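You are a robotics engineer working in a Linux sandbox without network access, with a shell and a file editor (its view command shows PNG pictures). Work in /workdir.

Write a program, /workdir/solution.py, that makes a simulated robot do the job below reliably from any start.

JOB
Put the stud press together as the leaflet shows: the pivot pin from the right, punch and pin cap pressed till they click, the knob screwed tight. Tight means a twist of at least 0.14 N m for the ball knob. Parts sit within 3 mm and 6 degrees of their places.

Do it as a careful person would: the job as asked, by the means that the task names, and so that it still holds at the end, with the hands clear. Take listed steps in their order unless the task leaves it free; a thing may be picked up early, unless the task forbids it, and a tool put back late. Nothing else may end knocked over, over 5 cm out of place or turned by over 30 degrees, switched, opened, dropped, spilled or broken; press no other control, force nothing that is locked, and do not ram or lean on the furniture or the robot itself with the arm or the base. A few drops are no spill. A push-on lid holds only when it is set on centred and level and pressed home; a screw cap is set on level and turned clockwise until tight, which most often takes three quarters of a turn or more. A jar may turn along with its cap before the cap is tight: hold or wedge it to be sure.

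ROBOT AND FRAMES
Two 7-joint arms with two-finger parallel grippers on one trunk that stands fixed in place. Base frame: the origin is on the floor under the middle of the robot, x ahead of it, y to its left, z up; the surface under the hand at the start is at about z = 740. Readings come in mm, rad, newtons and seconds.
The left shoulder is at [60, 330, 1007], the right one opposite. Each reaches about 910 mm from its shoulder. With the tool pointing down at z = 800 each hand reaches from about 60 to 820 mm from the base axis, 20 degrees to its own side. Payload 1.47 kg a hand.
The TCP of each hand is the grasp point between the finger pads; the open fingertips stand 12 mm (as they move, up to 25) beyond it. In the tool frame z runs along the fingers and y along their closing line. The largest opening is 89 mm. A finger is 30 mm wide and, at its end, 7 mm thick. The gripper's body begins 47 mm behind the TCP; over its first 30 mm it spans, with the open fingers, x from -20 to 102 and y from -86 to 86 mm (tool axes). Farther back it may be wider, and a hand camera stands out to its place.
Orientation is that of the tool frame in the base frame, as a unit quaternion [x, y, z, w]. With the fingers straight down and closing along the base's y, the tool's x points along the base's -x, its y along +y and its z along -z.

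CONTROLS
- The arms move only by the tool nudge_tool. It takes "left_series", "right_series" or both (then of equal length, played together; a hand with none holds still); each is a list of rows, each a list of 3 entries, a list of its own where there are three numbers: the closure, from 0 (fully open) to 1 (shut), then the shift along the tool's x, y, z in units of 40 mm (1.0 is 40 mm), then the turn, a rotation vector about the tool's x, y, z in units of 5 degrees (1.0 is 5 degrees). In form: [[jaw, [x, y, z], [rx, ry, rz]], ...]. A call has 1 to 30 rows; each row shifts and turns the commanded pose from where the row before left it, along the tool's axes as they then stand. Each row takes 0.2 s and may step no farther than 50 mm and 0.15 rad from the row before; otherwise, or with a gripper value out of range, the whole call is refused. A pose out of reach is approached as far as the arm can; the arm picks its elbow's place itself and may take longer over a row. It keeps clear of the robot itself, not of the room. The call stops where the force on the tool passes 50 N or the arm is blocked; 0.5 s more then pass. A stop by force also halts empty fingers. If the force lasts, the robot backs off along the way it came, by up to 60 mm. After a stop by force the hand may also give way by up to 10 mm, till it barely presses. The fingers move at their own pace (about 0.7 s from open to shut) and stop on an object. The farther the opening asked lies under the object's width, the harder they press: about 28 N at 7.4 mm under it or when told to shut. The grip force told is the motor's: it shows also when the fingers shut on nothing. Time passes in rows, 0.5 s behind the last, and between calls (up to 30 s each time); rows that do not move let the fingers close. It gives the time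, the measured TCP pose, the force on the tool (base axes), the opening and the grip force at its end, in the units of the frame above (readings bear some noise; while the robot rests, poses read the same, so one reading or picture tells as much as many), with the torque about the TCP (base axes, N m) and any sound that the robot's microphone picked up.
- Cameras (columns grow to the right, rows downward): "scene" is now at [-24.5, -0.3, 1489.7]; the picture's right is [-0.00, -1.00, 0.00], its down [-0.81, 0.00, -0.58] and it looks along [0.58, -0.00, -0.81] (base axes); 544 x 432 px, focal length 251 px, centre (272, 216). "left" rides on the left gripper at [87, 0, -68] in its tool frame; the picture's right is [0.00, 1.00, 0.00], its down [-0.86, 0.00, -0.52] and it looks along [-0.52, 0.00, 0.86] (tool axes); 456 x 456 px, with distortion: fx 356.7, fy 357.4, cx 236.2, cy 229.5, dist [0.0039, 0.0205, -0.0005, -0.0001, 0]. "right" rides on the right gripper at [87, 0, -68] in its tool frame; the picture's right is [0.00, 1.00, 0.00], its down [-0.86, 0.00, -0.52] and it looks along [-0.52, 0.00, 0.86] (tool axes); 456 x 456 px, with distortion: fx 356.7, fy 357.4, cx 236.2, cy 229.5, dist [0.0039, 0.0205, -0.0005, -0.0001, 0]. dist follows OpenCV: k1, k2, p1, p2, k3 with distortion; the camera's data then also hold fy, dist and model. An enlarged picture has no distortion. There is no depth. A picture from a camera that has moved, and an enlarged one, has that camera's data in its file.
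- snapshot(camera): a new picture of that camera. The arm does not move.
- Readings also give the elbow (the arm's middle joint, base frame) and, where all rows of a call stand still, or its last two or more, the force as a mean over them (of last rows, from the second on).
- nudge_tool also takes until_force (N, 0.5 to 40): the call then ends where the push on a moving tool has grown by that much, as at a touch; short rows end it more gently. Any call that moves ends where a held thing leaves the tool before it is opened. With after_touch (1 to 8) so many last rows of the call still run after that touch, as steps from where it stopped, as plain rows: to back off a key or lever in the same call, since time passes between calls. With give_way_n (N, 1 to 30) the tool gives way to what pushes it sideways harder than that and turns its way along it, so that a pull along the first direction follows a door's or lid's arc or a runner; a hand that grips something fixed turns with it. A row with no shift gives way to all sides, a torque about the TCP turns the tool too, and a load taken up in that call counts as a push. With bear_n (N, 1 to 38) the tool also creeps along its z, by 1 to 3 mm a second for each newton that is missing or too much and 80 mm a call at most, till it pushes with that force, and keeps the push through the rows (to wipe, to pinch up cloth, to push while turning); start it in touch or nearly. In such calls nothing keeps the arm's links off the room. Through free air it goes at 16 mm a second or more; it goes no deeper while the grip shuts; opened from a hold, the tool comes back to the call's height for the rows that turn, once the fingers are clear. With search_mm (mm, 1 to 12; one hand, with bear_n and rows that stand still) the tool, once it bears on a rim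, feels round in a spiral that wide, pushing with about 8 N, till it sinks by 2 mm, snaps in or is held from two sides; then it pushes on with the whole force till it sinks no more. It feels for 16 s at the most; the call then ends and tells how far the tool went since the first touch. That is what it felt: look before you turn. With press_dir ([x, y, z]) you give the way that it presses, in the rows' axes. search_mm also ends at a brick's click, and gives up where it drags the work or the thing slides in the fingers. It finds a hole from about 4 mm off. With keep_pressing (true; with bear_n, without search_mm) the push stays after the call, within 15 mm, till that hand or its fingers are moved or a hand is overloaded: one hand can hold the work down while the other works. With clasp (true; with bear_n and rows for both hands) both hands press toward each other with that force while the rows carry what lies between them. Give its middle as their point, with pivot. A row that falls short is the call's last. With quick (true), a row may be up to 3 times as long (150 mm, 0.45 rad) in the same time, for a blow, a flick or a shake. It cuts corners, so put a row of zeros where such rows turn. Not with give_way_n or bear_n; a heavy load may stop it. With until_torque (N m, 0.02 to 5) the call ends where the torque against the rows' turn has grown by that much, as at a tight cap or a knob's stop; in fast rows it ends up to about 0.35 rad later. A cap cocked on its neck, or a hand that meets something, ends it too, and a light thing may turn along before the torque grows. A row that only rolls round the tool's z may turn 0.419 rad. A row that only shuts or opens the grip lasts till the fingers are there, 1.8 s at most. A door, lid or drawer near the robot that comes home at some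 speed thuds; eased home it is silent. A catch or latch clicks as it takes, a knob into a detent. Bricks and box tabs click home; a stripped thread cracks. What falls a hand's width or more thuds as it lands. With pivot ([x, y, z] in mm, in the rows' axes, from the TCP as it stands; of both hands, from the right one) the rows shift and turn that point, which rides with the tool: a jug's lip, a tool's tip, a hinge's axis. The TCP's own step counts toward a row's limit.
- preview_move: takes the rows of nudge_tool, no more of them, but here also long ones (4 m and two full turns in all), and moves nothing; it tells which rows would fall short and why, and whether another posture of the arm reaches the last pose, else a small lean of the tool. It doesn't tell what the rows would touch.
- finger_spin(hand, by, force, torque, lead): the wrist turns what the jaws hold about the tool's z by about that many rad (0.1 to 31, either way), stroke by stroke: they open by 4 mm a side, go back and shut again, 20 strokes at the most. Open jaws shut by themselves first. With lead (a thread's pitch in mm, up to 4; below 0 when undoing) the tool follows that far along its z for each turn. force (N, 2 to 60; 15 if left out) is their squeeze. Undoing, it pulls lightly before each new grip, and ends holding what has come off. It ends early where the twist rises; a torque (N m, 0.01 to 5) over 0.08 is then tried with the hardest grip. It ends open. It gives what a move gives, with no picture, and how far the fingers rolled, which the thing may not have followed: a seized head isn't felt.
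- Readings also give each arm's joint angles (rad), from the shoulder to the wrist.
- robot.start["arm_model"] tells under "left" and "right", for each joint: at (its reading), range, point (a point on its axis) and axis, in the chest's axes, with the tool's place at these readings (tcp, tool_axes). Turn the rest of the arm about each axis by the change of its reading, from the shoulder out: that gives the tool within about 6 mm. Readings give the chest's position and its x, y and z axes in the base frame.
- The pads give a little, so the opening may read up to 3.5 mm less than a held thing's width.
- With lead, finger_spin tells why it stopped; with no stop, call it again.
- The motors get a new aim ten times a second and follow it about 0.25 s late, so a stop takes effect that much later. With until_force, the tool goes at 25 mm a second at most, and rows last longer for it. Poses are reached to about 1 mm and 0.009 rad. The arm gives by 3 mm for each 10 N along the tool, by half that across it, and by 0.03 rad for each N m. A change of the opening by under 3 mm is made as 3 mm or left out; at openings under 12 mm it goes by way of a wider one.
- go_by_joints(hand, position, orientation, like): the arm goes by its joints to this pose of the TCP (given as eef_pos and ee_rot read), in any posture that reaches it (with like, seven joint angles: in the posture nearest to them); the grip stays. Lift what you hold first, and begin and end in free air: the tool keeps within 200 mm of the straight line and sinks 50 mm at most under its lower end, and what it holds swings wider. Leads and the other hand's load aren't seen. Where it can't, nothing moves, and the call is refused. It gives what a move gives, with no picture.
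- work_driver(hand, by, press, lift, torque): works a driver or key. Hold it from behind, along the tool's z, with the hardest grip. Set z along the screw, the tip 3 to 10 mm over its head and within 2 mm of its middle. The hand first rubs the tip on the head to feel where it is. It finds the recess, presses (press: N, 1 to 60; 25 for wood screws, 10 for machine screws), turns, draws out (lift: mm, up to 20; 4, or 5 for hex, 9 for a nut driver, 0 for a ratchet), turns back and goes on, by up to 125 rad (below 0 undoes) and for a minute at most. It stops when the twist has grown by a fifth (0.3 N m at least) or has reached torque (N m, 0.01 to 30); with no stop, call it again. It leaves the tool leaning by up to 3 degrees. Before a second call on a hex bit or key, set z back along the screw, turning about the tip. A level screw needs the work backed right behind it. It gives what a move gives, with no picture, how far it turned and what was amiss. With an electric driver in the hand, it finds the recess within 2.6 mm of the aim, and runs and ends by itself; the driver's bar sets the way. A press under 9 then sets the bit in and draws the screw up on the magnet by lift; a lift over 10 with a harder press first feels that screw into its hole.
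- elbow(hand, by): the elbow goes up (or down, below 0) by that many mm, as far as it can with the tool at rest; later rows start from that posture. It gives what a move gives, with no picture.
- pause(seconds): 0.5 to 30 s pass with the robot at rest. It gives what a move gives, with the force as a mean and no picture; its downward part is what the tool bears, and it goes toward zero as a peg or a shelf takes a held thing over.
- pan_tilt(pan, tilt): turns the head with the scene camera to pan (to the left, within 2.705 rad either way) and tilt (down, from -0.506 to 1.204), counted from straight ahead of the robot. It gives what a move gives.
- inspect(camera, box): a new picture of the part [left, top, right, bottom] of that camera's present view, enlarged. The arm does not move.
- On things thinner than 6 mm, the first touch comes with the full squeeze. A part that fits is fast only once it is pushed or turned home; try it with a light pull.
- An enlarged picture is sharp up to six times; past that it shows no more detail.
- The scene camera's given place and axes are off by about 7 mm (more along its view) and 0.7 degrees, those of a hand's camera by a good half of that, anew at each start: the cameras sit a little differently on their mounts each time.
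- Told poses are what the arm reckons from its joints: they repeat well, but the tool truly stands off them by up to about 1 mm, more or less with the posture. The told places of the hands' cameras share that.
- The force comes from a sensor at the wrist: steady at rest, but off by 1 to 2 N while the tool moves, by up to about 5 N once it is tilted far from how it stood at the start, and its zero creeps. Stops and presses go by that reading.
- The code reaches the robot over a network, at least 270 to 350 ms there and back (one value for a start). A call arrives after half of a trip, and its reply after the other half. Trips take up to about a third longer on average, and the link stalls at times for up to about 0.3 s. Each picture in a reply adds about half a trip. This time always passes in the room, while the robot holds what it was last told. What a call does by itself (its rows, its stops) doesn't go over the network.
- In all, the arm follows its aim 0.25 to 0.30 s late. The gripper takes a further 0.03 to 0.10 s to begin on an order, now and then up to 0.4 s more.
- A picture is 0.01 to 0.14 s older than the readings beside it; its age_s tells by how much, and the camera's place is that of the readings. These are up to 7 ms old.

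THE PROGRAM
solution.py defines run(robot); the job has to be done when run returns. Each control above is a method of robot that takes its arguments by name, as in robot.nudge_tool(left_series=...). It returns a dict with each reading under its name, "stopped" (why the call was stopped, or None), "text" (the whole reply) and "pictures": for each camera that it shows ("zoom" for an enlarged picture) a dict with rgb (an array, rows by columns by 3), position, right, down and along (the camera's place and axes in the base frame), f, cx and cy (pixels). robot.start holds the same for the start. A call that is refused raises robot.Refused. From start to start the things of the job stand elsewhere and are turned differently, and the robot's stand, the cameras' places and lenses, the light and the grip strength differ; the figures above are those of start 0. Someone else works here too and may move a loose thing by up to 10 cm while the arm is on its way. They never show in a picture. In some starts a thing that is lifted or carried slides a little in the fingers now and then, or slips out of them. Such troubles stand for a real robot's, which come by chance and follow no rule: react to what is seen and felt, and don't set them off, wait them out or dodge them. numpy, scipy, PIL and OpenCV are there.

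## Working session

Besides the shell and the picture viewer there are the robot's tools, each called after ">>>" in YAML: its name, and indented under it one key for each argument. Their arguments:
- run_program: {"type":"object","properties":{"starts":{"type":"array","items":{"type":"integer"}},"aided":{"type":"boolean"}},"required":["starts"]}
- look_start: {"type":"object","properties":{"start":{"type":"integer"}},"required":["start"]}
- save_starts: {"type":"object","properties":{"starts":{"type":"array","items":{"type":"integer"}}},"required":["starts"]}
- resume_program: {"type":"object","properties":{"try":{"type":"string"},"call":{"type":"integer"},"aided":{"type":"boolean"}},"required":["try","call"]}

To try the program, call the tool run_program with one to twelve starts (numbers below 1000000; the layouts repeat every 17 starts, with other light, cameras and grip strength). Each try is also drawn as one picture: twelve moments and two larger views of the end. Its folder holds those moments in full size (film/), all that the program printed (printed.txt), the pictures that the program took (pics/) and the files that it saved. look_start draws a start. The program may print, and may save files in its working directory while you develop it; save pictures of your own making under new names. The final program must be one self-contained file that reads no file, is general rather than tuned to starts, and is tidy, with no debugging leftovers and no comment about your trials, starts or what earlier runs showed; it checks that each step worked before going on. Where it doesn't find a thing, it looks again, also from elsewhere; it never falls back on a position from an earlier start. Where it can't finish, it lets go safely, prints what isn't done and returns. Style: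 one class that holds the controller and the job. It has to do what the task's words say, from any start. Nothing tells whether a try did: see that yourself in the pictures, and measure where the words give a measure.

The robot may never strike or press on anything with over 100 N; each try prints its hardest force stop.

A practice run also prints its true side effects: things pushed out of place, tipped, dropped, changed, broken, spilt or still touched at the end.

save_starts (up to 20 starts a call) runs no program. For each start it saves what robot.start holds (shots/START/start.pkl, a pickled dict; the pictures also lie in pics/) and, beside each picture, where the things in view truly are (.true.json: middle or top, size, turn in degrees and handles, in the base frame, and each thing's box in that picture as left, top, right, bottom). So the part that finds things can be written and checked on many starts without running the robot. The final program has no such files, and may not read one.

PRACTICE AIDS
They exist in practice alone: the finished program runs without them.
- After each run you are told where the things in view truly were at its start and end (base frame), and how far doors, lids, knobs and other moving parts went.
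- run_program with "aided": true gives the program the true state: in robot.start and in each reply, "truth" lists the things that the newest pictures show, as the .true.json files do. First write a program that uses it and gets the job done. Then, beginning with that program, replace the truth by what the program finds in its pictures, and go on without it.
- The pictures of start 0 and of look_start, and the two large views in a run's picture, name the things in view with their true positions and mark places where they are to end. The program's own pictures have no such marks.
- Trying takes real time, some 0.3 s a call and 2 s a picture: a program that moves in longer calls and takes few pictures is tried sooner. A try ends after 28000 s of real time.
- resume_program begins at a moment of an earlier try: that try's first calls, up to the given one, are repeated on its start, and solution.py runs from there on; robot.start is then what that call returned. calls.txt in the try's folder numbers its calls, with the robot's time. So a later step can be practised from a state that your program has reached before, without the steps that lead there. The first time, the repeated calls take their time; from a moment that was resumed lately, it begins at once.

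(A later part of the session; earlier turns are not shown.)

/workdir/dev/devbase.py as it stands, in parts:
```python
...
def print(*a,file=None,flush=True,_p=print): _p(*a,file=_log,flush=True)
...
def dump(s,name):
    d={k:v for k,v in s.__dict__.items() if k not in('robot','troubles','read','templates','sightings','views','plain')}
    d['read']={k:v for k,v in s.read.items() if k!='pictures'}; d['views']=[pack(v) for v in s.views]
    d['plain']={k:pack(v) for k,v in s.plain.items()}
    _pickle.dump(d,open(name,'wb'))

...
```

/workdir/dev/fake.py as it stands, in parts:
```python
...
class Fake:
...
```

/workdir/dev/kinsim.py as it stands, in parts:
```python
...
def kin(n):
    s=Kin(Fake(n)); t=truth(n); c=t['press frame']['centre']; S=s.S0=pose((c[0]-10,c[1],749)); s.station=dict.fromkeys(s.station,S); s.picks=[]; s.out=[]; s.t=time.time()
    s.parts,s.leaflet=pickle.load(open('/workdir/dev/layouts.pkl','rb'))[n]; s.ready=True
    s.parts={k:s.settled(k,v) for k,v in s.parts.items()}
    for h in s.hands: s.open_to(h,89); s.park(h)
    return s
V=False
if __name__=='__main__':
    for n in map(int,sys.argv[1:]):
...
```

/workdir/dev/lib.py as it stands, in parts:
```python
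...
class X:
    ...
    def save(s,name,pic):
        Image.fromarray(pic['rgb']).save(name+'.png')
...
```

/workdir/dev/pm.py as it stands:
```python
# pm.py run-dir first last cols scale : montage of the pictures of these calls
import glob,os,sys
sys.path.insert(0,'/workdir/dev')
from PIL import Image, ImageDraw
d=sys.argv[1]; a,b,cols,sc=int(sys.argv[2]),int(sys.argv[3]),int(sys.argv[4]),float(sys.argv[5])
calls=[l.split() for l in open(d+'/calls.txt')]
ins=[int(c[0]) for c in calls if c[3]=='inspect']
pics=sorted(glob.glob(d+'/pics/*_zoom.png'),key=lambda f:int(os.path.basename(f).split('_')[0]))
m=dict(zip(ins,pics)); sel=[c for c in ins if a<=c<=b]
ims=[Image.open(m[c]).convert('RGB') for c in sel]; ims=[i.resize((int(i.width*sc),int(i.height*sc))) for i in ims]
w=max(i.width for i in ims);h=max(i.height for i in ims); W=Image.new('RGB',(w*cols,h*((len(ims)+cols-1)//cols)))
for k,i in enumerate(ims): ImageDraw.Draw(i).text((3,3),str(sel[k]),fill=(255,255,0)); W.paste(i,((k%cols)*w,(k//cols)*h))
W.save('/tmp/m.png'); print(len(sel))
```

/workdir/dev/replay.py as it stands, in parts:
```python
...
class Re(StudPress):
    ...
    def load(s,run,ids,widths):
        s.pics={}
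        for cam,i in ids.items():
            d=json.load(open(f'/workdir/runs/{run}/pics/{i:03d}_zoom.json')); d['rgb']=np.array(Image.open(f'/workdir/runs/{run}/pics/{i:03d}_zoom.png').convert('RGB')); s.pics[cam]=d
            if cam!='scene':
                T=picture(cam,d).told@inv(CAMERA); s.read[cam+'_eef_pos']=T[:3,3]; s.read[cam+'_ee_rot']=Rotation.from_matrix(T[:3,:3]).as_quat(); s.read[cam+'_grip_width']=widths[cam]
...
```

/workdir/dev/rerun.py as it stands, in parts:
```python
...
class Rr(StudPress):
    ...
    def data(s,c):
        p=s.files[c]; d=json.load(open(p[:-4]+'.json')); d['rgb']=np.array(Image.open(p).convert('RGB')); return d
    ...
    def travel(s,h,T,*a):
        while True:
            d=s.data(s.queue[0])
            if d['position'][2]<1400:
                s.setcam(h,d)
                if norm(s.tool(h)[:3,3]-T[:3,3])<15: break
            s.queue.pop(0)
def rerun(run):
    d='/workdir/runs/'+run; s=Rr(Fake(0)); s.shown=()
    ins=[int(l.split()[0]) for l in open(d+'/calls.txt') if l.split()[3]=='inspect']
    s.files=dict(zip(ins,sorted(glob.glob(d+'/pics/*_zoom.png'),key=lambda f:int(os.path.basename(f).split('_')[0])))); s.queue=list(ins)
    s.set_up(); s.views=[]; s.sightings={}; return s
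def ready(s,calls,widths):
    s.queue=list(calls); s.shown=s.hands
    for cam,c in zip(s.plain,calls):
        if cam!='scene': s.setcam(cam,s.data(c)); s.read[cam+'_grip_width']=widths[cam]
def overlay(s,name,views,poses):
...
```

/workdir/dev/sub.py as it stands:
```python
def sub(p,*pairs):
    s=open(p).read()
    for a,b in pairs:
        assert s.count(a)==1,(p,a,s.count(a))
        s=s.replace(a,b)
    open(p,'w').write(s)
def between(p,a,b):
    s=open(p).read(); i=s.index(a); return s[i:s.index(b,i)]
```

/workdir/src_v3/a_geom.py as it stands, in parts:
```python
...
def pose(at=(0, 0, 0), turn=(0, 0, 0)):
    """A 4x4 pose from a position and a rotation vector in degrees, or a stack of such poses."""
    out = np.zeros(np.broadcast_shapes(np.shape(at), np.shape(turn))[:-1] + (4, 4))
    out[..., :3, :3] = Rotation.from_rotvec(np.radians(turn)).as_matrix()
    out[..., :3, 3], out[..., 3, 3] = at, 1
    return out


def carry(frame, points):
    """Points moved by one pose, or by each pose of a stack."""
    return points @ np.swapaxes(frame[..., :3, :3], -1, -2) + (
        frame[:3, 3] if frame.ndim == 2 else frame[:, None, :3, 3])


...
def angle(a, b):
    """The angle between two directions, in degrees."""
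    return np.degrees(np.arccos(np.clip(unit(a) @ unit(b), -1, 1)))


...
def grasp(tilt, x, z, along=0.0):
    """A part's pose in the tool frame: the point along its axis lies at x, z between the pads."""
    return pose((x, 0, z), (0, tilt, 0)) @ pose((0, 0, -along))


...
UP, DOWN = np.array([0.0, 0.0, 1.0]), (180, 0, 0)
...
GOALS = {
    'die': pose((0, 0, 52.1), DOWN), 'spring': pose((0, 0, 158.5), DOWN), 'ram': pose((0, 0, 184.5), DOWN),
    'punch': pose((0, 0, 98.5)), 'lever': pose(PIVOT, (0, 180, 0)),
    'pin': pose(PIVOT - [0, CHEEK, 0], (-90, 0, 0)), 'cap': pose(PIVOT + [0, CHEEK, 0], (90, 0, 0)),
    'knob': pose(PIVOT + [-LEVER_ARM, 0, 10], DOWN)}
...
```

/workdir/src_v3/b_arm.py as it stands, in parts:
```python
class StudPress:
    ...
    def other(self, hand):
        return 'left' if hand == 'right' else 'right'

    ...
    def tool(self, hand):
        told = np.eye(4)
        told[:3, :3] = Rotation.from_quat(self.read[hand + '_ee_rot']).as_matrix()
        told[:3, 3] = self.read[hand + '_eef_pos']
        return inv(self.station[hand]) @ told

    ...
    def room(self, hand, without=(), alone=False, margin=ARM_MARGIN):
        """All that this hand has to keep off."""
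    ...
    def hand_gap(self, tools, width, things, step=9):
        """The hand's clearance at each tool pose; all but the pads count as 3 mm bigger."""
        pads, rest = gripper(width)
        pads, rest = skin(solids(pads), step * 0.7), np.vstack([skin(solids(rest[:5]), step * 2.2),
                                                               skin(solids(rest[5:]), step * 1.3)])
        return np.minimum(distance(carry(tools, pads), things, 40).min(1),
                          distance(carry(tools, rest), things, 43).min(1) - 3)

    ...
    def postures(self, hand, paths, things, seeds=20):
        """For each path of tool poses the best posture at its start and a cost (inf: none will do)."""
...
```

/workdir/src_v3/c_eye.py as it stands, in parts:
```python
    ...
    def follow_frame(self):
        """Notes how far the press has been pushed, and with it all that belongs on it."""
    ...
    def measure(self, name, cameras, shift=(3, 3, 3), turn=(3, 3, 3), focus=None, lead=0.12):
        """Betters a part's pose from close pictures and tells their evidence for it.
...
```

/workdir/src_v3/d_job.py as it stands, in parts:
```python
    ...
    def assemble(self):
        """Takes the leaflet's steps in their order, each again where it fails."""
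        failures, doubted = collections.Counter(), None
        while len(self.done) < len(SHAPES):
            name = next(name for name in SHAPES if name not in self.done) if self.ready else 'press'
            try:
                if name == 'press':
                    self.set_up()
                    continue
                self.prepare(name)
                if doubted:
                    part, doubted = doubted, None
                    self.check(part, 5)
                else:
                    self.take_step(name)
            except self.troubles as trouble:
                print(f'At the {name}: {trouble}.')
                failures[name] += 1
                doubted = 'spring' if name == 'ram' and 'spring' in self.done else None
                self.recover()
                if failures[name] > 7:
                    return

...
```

View /tmp/m.png

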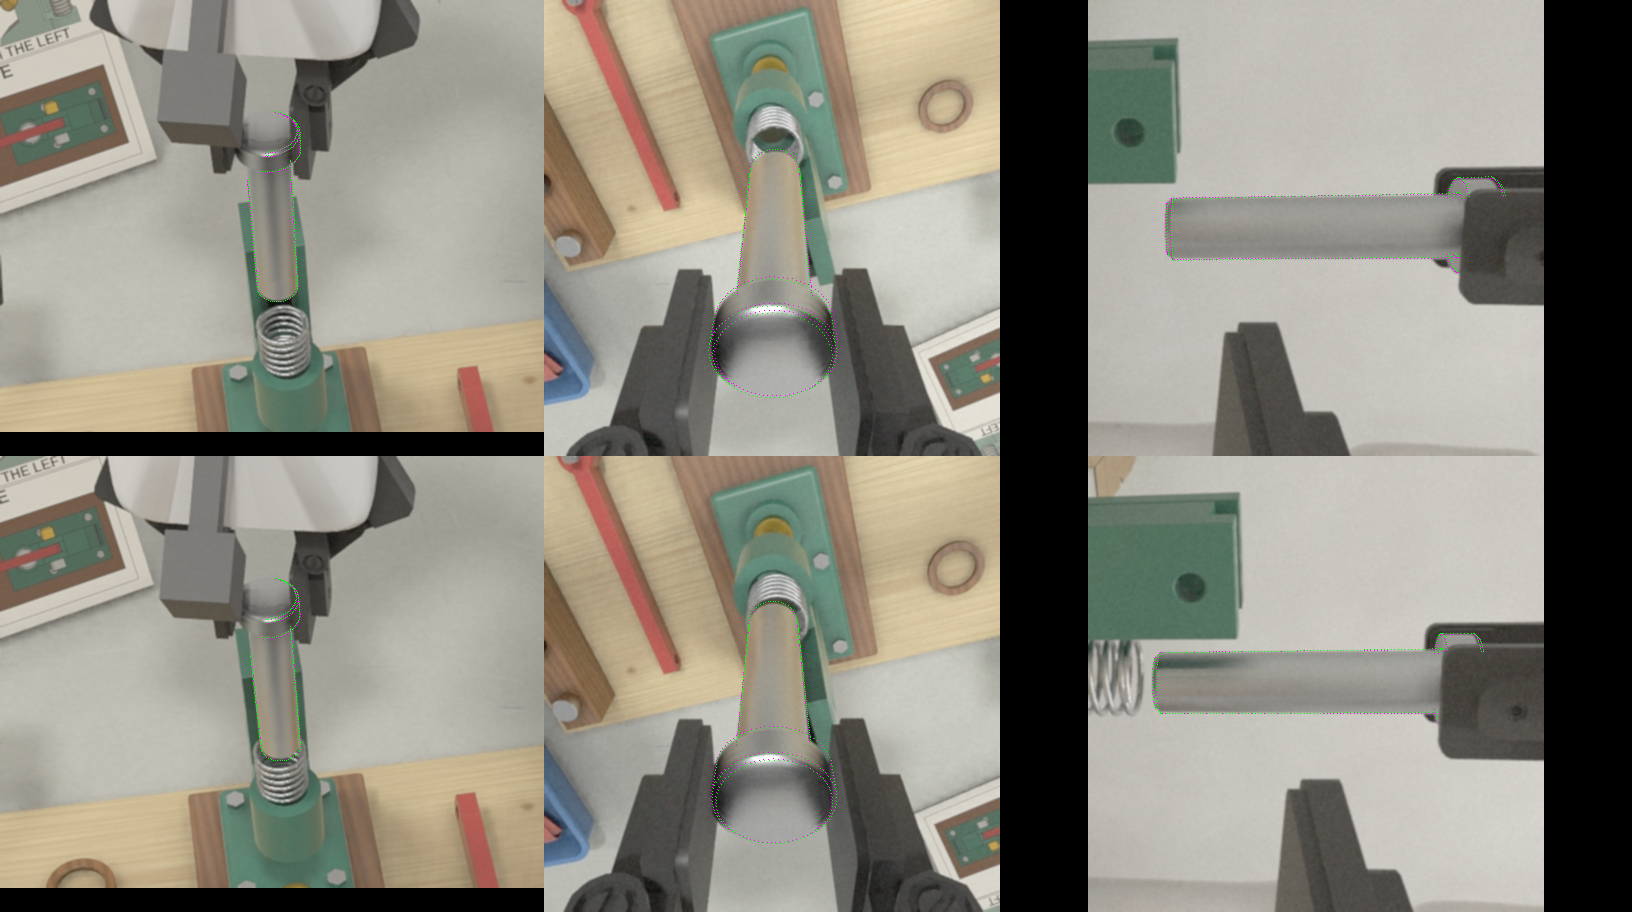

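```bash
cd /workdir && cat > /tmp/t5.py <<'E'
exec(open('/workdir/dev/rerun.py').read())
import re
def cal(run):
    p=f'/tmp/{run}.pkl'
    if not os.path.exists(p):
        s=rerun(run); pickle.dump({k:v for k,v in s.__dict__.items() if k not in('robot','troubles')},open(p,'wb'))
    s=Rr(Fake(0)); s.__dict__.update(pickle.load(open(p,'rb'))); return s
def steps(run):
    L=[l.split() for l in open(f'/workdir/runs/{run}/calls.txt')]; S=''.join(l[3][0] for l in L); T=[float(l[1]) for l in L]
    return [(int(L[m.start()][0]),len(m[1])) for m in re.finditer('iiiniii(n+)',S)],S
def lastframe(s,c0):
    return [c for c in s.files if c<c0 and s.data(c)['position'][2]>1400 and abs(s.data(c)['f']/s.plain['scene'].f-3.3)<0.9 and c+1 not in s.files and c-1 not in s.files][-1]
if __name__=='__main__':
 for run in sys.argv[1:]:
  try:
    st,S=steps(run); s=cal(run); s.parts={'die':GOALS['die']}; s.done=['die']
    (c,n),(c2,n2)=st[1],st[2]; cams=list(s.plain)
    s.queue=[lastframe(s,c)]; s.shown=(); s.follow_frame(); s.parts['die']=s.goals['die']
    hand=min(s.hands,key=lambda h:norm(np.array(s.data(c+4+cams.index(h))['position'])-carry(s.station[h],s.goals['spring'][:3,3])))
    k=c+7+n; ready(s,[k,k+1,k+2],{hand:38,s.other(hand):60}); s.parts['spring']=s.goals['spring']
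    ev=s.measure('spring',s.plain,(1.5,)*3,(2,)*3); at=s.parts['spring']; g=s.goals['spring'][:3,3]
    print(run[-4:],int(run[-4:])%17,hand[0],'toolz',s.tool(hand)[:3,2].round(1),'n',n,'foot',(at[:3,3]-g).round(1),'top',(carry(at,UP*-26)-g).round(1),ev,'ram nudges',n2,flush=True)
  except Exception as e: print(run,repr(e))
E
python3 - <<'E'
exec(open('/workdir/dev/sub.py').read())
sub('/workdir/dev/rerun.py',("if norm(s.tool(h)[:3,3]-T[:3,3])<15: break","if norm(s.tool(h)[:3,3]-T[:3,3])<22 and angle(s.tool(h)[:3,0],T[:3,0])<10: break"))
E
cd runs; A=$(ls -d 054* 059* 062*); B=$(ls -d 055* 060* 061*); cd ..; (OMP_NUM_THREADS=1 timeout 560 python3 /tmp/t5.py $A > /tmp/k1.txt 2>&1 & OMP_NUM_THREADS=1 timeout 560 python3 /tmp/t5.py $B > /tmp/k2.txt 2>&1; wait); cat /tmp/k1.txt /tmp/k2.txt
```

```text
1008 5 l toolz [-0.  0. -1.] n 4 foot [1.6 0.2 0.6] top [ 0.9 -0.3 26.6] [0.1  0.33 0.35] ram nudges 6
1009 6 l toolz [ 0. -0. -1.] n 4 foot [ 0.6 -0.1 -1.2] top [ 0.1 -0.2 24.8] [0.02 0.26 0.26] ram nudges 6
1010 7 l toolz [-0. -0. -1.] n 4 foot [-0.1 -0.2  0.1] top [-0.1 -0.2 26.1] [0.1  0.3  0.27] ram nudges 6
054_start1011 IndexError('pop from empty list')
1012 9 l toolz [ 0.  0. -1.] n 4 foot [-0.4  0.9  0.4] top [-0.9 -0.2 26.4] [0.02 0.26 0.36] ram nudges 6
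1018 15 l toolz [-0. -0. -1.] n 4 foot [ 0.3 -1.4 -0.6] top [-0.  -1.1 25.4] [0.04 0.25 0.35] ram nudges 6
059_start1019 IndexError('pop from empty list')
059_start1020 IndexError('pop from empty list')
1021 1 r toolz [-0. -0. -1.] n 4 foot [-0.8  0.2  0.1] top [-0.7  0.1 26.1] [-0.01  0.27  0.32] ram nudges 6
059_start1022 IndexError('pop from empty list')
1033 13 l toolz [ 0.  0. -1.] n 4 foot [ 1.4 -0.3  0.3] top [ 1.7  0.  26.3] [0.1  0.21 0.29] ram nudges 9
1034 14 l toolz [-0.  0. -1.] n 4 foot [-1.5 -0.   0.7] top [-1.9  0.6 26.7] [0.1  0.31 0.29] ram nudges 93
062_start1035 IndexError('pop from empty list')
062_start1036 IndexError('pop from empty list')
062_start1037 IndexError('pop from empty list')
055_start1013 IndexError('pop from empty list')
1014 11 l toolz [ 0. -0. -1.] n 4 foot [ 0.4 -0.2 -0.8] top [ 0.1 -0.5 25.2] [0.02 0.23 0.34] ram nudges 6
1015 12 l toolz [ 0.  0. -1.] n 4 foot [0.8 0.7 0.2] top [ 0.6  0.6 26.2] [0.07 0.25 0.29] ram nudges 6
1016 13 l toolz [ 0. -0. -1.] n 4 foot [ 0.3 -0.3 -1. ] top [ 0.2 -0.  25. ] [0.02 0.24 0.34] ram nudges 6
1017 14 l toolz [ 0.  0. -1.] n 4 foot [ 0.2 -0.4  1.7] top [-0.3 -0.4 27.7] [0.11 0.34 0.35] ram nudges 6
060_start1023 IndexError('pop from empty list')
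1024 4 l toolz [ 0.  0. -1.] n 4 foot [-1.  -0.6  2. ] top [-0.9 -0.7 28. ] [0.04 0.34 0.32] ram nudges 6
1025 5 l toolz [-0.1  0.  -1. ] n 4 foot [1.4 1.3 0.9] top [ 0.4  1.  26.9] [0.11 0.36 0.28] ram nudges 6
1026 6 l toolz [-0.  0. -1.] n 4 foot [ 0.7 -0.1 -1.2] top [ 0.6 -0.4 24.8] [0.06 0.25 0.33] ram nudges 6
1027 7 l toolz [-0. -0. -1.] n 4 foot [ 0.1 -0.7  0.4] top [ 0.4 -0.7 26.4] [0.14 0.25 0.28] ram nudges 7
061_start1028 IndexError('pop from empty list')
061_start1029 IndexError('pop from empty list')
1030 10 l toolz [-0.  0. -1.] n 4 foot [-0.7 -0.9  0.7] top [-0.7 -0.6 26.7] [0.08 0.3  0.33] ram nudges 7
1031 11 l toolz [-0.  0. -1.] n 4 foot [-1.4 -0.9 -0.1] top [-0.6 -1.4 25.9] [0.08 0.28 0.2 ] ram nudges 6
1032 12 l toolz [-0.  0. -1.] n 4 foot [1.  0.3 0.2] top [ 0.5  0.7 26.2] [0.04 0.22 0.31] ram nudges 6
```

```bash
cd /workdir && python3 - <<'E'
s=open('/tmp/t5.py').read()
a=s.index('def lastframe'); b=s.index("if __name__")
s=s[:a]+'''def lastframe(s,c0):
    J={c:json.load(open(p[:-4]+'.json')) for c,p in s.files.items() if c<c0 and c+1 not in s.files and c-1 not in s.files}
    J={c:j['f'] for c,j in J.items() if j['position'][2]>1400}
    return [c for c in J if J[c]>0.9*max(J.values())][-1]
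'''+s[b:]
open('/tmp/t5.py','w').write(s)
E
cp /tmp/t5.py dev/springs.py; cd runs; A=$(ls -d 054*1011 059*1019 059*102[02] 062*103[567]); B=$(ls -d 055*1013 060*1023 061*102[89]); cd ..; (OMP_NUM_THREADS=1 timeout 560 python3 /tmp/t5.py $A > /tmp/k1.txt 2>&1 & OMP_NUM_THREADS=1 timeout 560 python3 /tmp/t5.py $B > /tmp/k2.txt 2>&1; wait); cat /tmp/k1.txt /tmp/k2.txt; python3 dev/pm.py runs/062_start1037 133 147 5 0.7; cp /tmp/m.png /tmp/a.png
```

```text
1011 8 l toolz [-0. -0. -1.] n 4 foot [ 0.4 -0.7 -0.2] top [ 0.7 -1.2 25.8] [0.01 0.26 0.33] ram nudges 6
1019 16 r toolz [ 0. -0. -1.] n 4 foot [-0.2  0.4  0.2] top [ 0.1  0.1 26.2] [0.   0.27 0.31] ram nudges 6
1020 0 l toolz [1.  0.3 0. ] n 4 foot [ 4.1  0.1 -1.2] top [ 4.4 -0.2 24.8] [0.14 0.19 0.28] ram nudges 6
1022 2 l toolz [ 0.  0. -1.] n 4 foot [ 0.6 -0.2 -1.4] top [ 0.3 -0.9 24.6] [0.01 0.28 0.31] ram nudges 6
1035 15 l toolz [-0.  0. -1.] n 4 foot [ 0.3 -0.5  1. ] top [-0.1 -0.  27. ] [0.07 0.29 0.31] ram nudges 6
1036 16 r toolz [-0.  0. -1.] n 4 foot [-0.8 -0.4  0.5] top [-0.7 -0.3 26.5] [0.05 0.34 0.36] ram nudges 6
1037 0 l toolz [1. 0. 0.] n 4 foot [ 2.5  0.6 -0.7] top [ 1.9  0.5 25.3] [0.07 0.28 0.18] ram nudges 63
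1013 10 l toolz [-0.  0. -1.] n 4 foot [ 0.2 -0.8 -0.4] top [ 0.5 -1.1 25.6] [0.03 0.25 0.34] ram nudges 6
1023 3 l toolz [-0. -0. -1.] n 4 foot [0.  0.4 0.2] top [ 0.1  0.5 26.2] [0.01 0.24 0.27] ram nudges 6
1028 8 l toolz [-0.  0. -1.] n 4 foot [-0.9  0.7 -0.1] top [-0.8  0.9 25.9] [0.03 0.31 0.35] ram nudges 6
1029 9 l toolz [-0. -0. -1.] n 4 foot [ 1.9 -0.2  0.8] top [ 0.6 -0.8 26.8] [0.07 0.33 0.32] ram nudges 6
10
```

View /tmp/a.png

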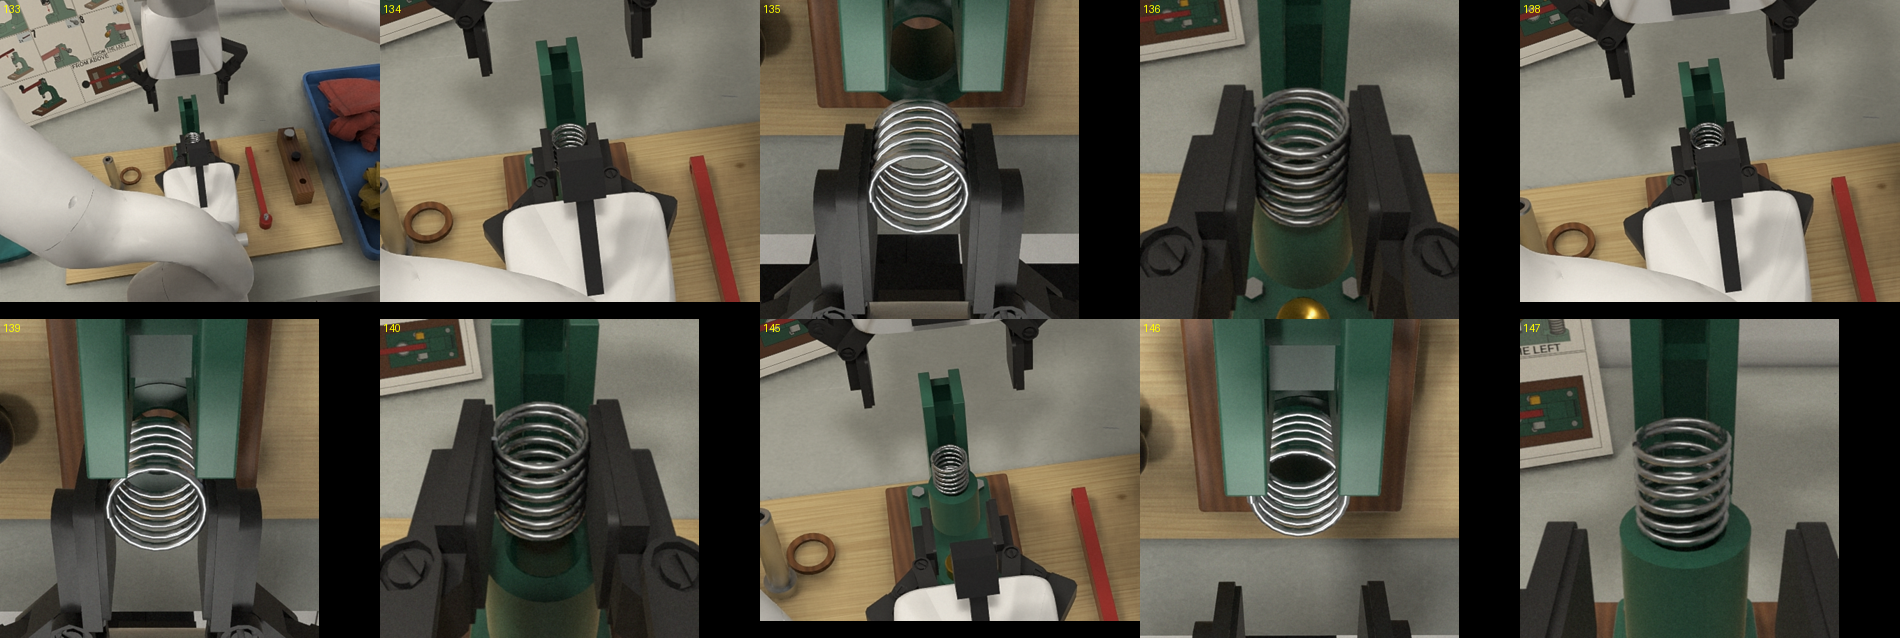

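```bash
cd /workdir; cat > /tmp/t6.py <<'E'
import sys; sys.argv=['x']; __name__='x'
exec(open('/workdir/dev/kinsim.py').read())
s=kin(14); s.parts['die']=GOALS['die']; s.parts['spring']=GOALS['spring']; s.done=['die','spring']
things=s.room('left',['spring'],True)
G=[('top',x,z,grasp(0,x,z)) for z in (32,36) for x in(0,-8,8,-11,11)]+[('side',t,z,grasp(t,x,z,-13)) for t,x,z in((90,0,16),(-90,0,16),(90,10,16),(-90,-10,16),(60,5,16),(-60,-5,16),(45,0,12),(-45,0,12))]
for nm,a,b,g in G:
    out=[]
    for turn in range(0,360,15):
        T=GOALS['spring']@pose(turn=UP*turn)@inv(g); path=np.array([T@pose((0,0,-k)) for k in(55,25,0)])
        gap=min(s.hand_gap(path,w,things).min() for w in(26,35))
        az=round(np.degrees(np.arctan2(T[1,1],T[0,1])))%180
        if gap>0.4:
            ok=''.join(h[0] for h in s.hands if np.isfinite(s.postures(h,[path],s.room(h,['spring'],True))[0][0]))
            out.append(f'{az}:{gap:.0f}{ok}')
    print(nm,a,b,' '.join(out))
E
OMP_NUM_THREADS=1 python3 /tmp/t6.py
cat > /tmp/t7.py <<'E'
import sys; __name__='x'
exec(open('/workdir/dev/springs.py').read())
rows=[]
for run in ('059_start1020','062_start1033','062_start1034','062_start1037'):
    st,S=steps(run); s=cal(run); s.parts={'die':GOALS['die']}; s.done=['die']
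    (c,n),(c2,n2)=st[1],st[2]; cams=list(s.plain)
    s.queue=[lastframe(s,c)]; s.shown=(); s.follow_frame(); s.parts['die']=s.goals['die']
    k=c+7+n; ready(s,[k,k+1,k+2],{'left':38,'right':60}); s.parts['spring']=s.goals['spring']; V=[]; lk=s.look
    def look(*a,**k): V.append(lk(*a,**k)); return V[-1]
    s.look=look; ev=s.measure('spring',s.plain,(1.5,)*3,(2,)*3)
    im=overlay(s,'spring',V[1:],[s.parts['spring'],s.goals['spring']]); rows.append(np.hstack([im[80:400,68:388],im[80:400,544+68:544+388]]))
Image.fromarray(np.vstack([np.hstack(rows[:2]),np.hstack(rows[2:])])).resize((1600,800),Image.LANCZOS).save('/tmp/m.png')
E
python3 /tmp/t7.py
```

```text
top 0 32 90:5lr 75:1lr 105:1lr 90:5lr 75:1lr 105:1lr
top -8 32 120:3lr 105:7lr 90:7lr 75:7lr 60:3r
top 8 32 90:7lr 75:7lr 60:3lr 120:3lr 105:7lr
top -11 32 120:6lr 105:7lr 90:7lr 75:7lr 60:6lr
top 11 32 90:7lr 75:7lr 60:6lr 120:6lr 105:7lr
top 0 36 90:5lr 75:1lr 105:1lr 90:5lr 75:1lr 105:1lr
top -8 36 120:3lr 105:8lr 90:11lr 75:8lr 60:3lr
top 8 36 90:11lr 75:8lr 60:3lr 120:3lr 105:8lr
top -11 36 120:6lr 105:11lr 90:11lr 75:11lr 60:6lr
top 11 36 90:11lr 75:11lr 60:6lr 120:6lr 105:11lr
side 90 16 
side -90 16 
side 90 16 120:3l 105:8lr 90:8lr 75:8lr 60:3r
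side -90 16 90:8lr 75:8lr 60:3r 120:3l 105:8l
side 60 16 
side -60 16 
side 45 12 
side -45 12 
```

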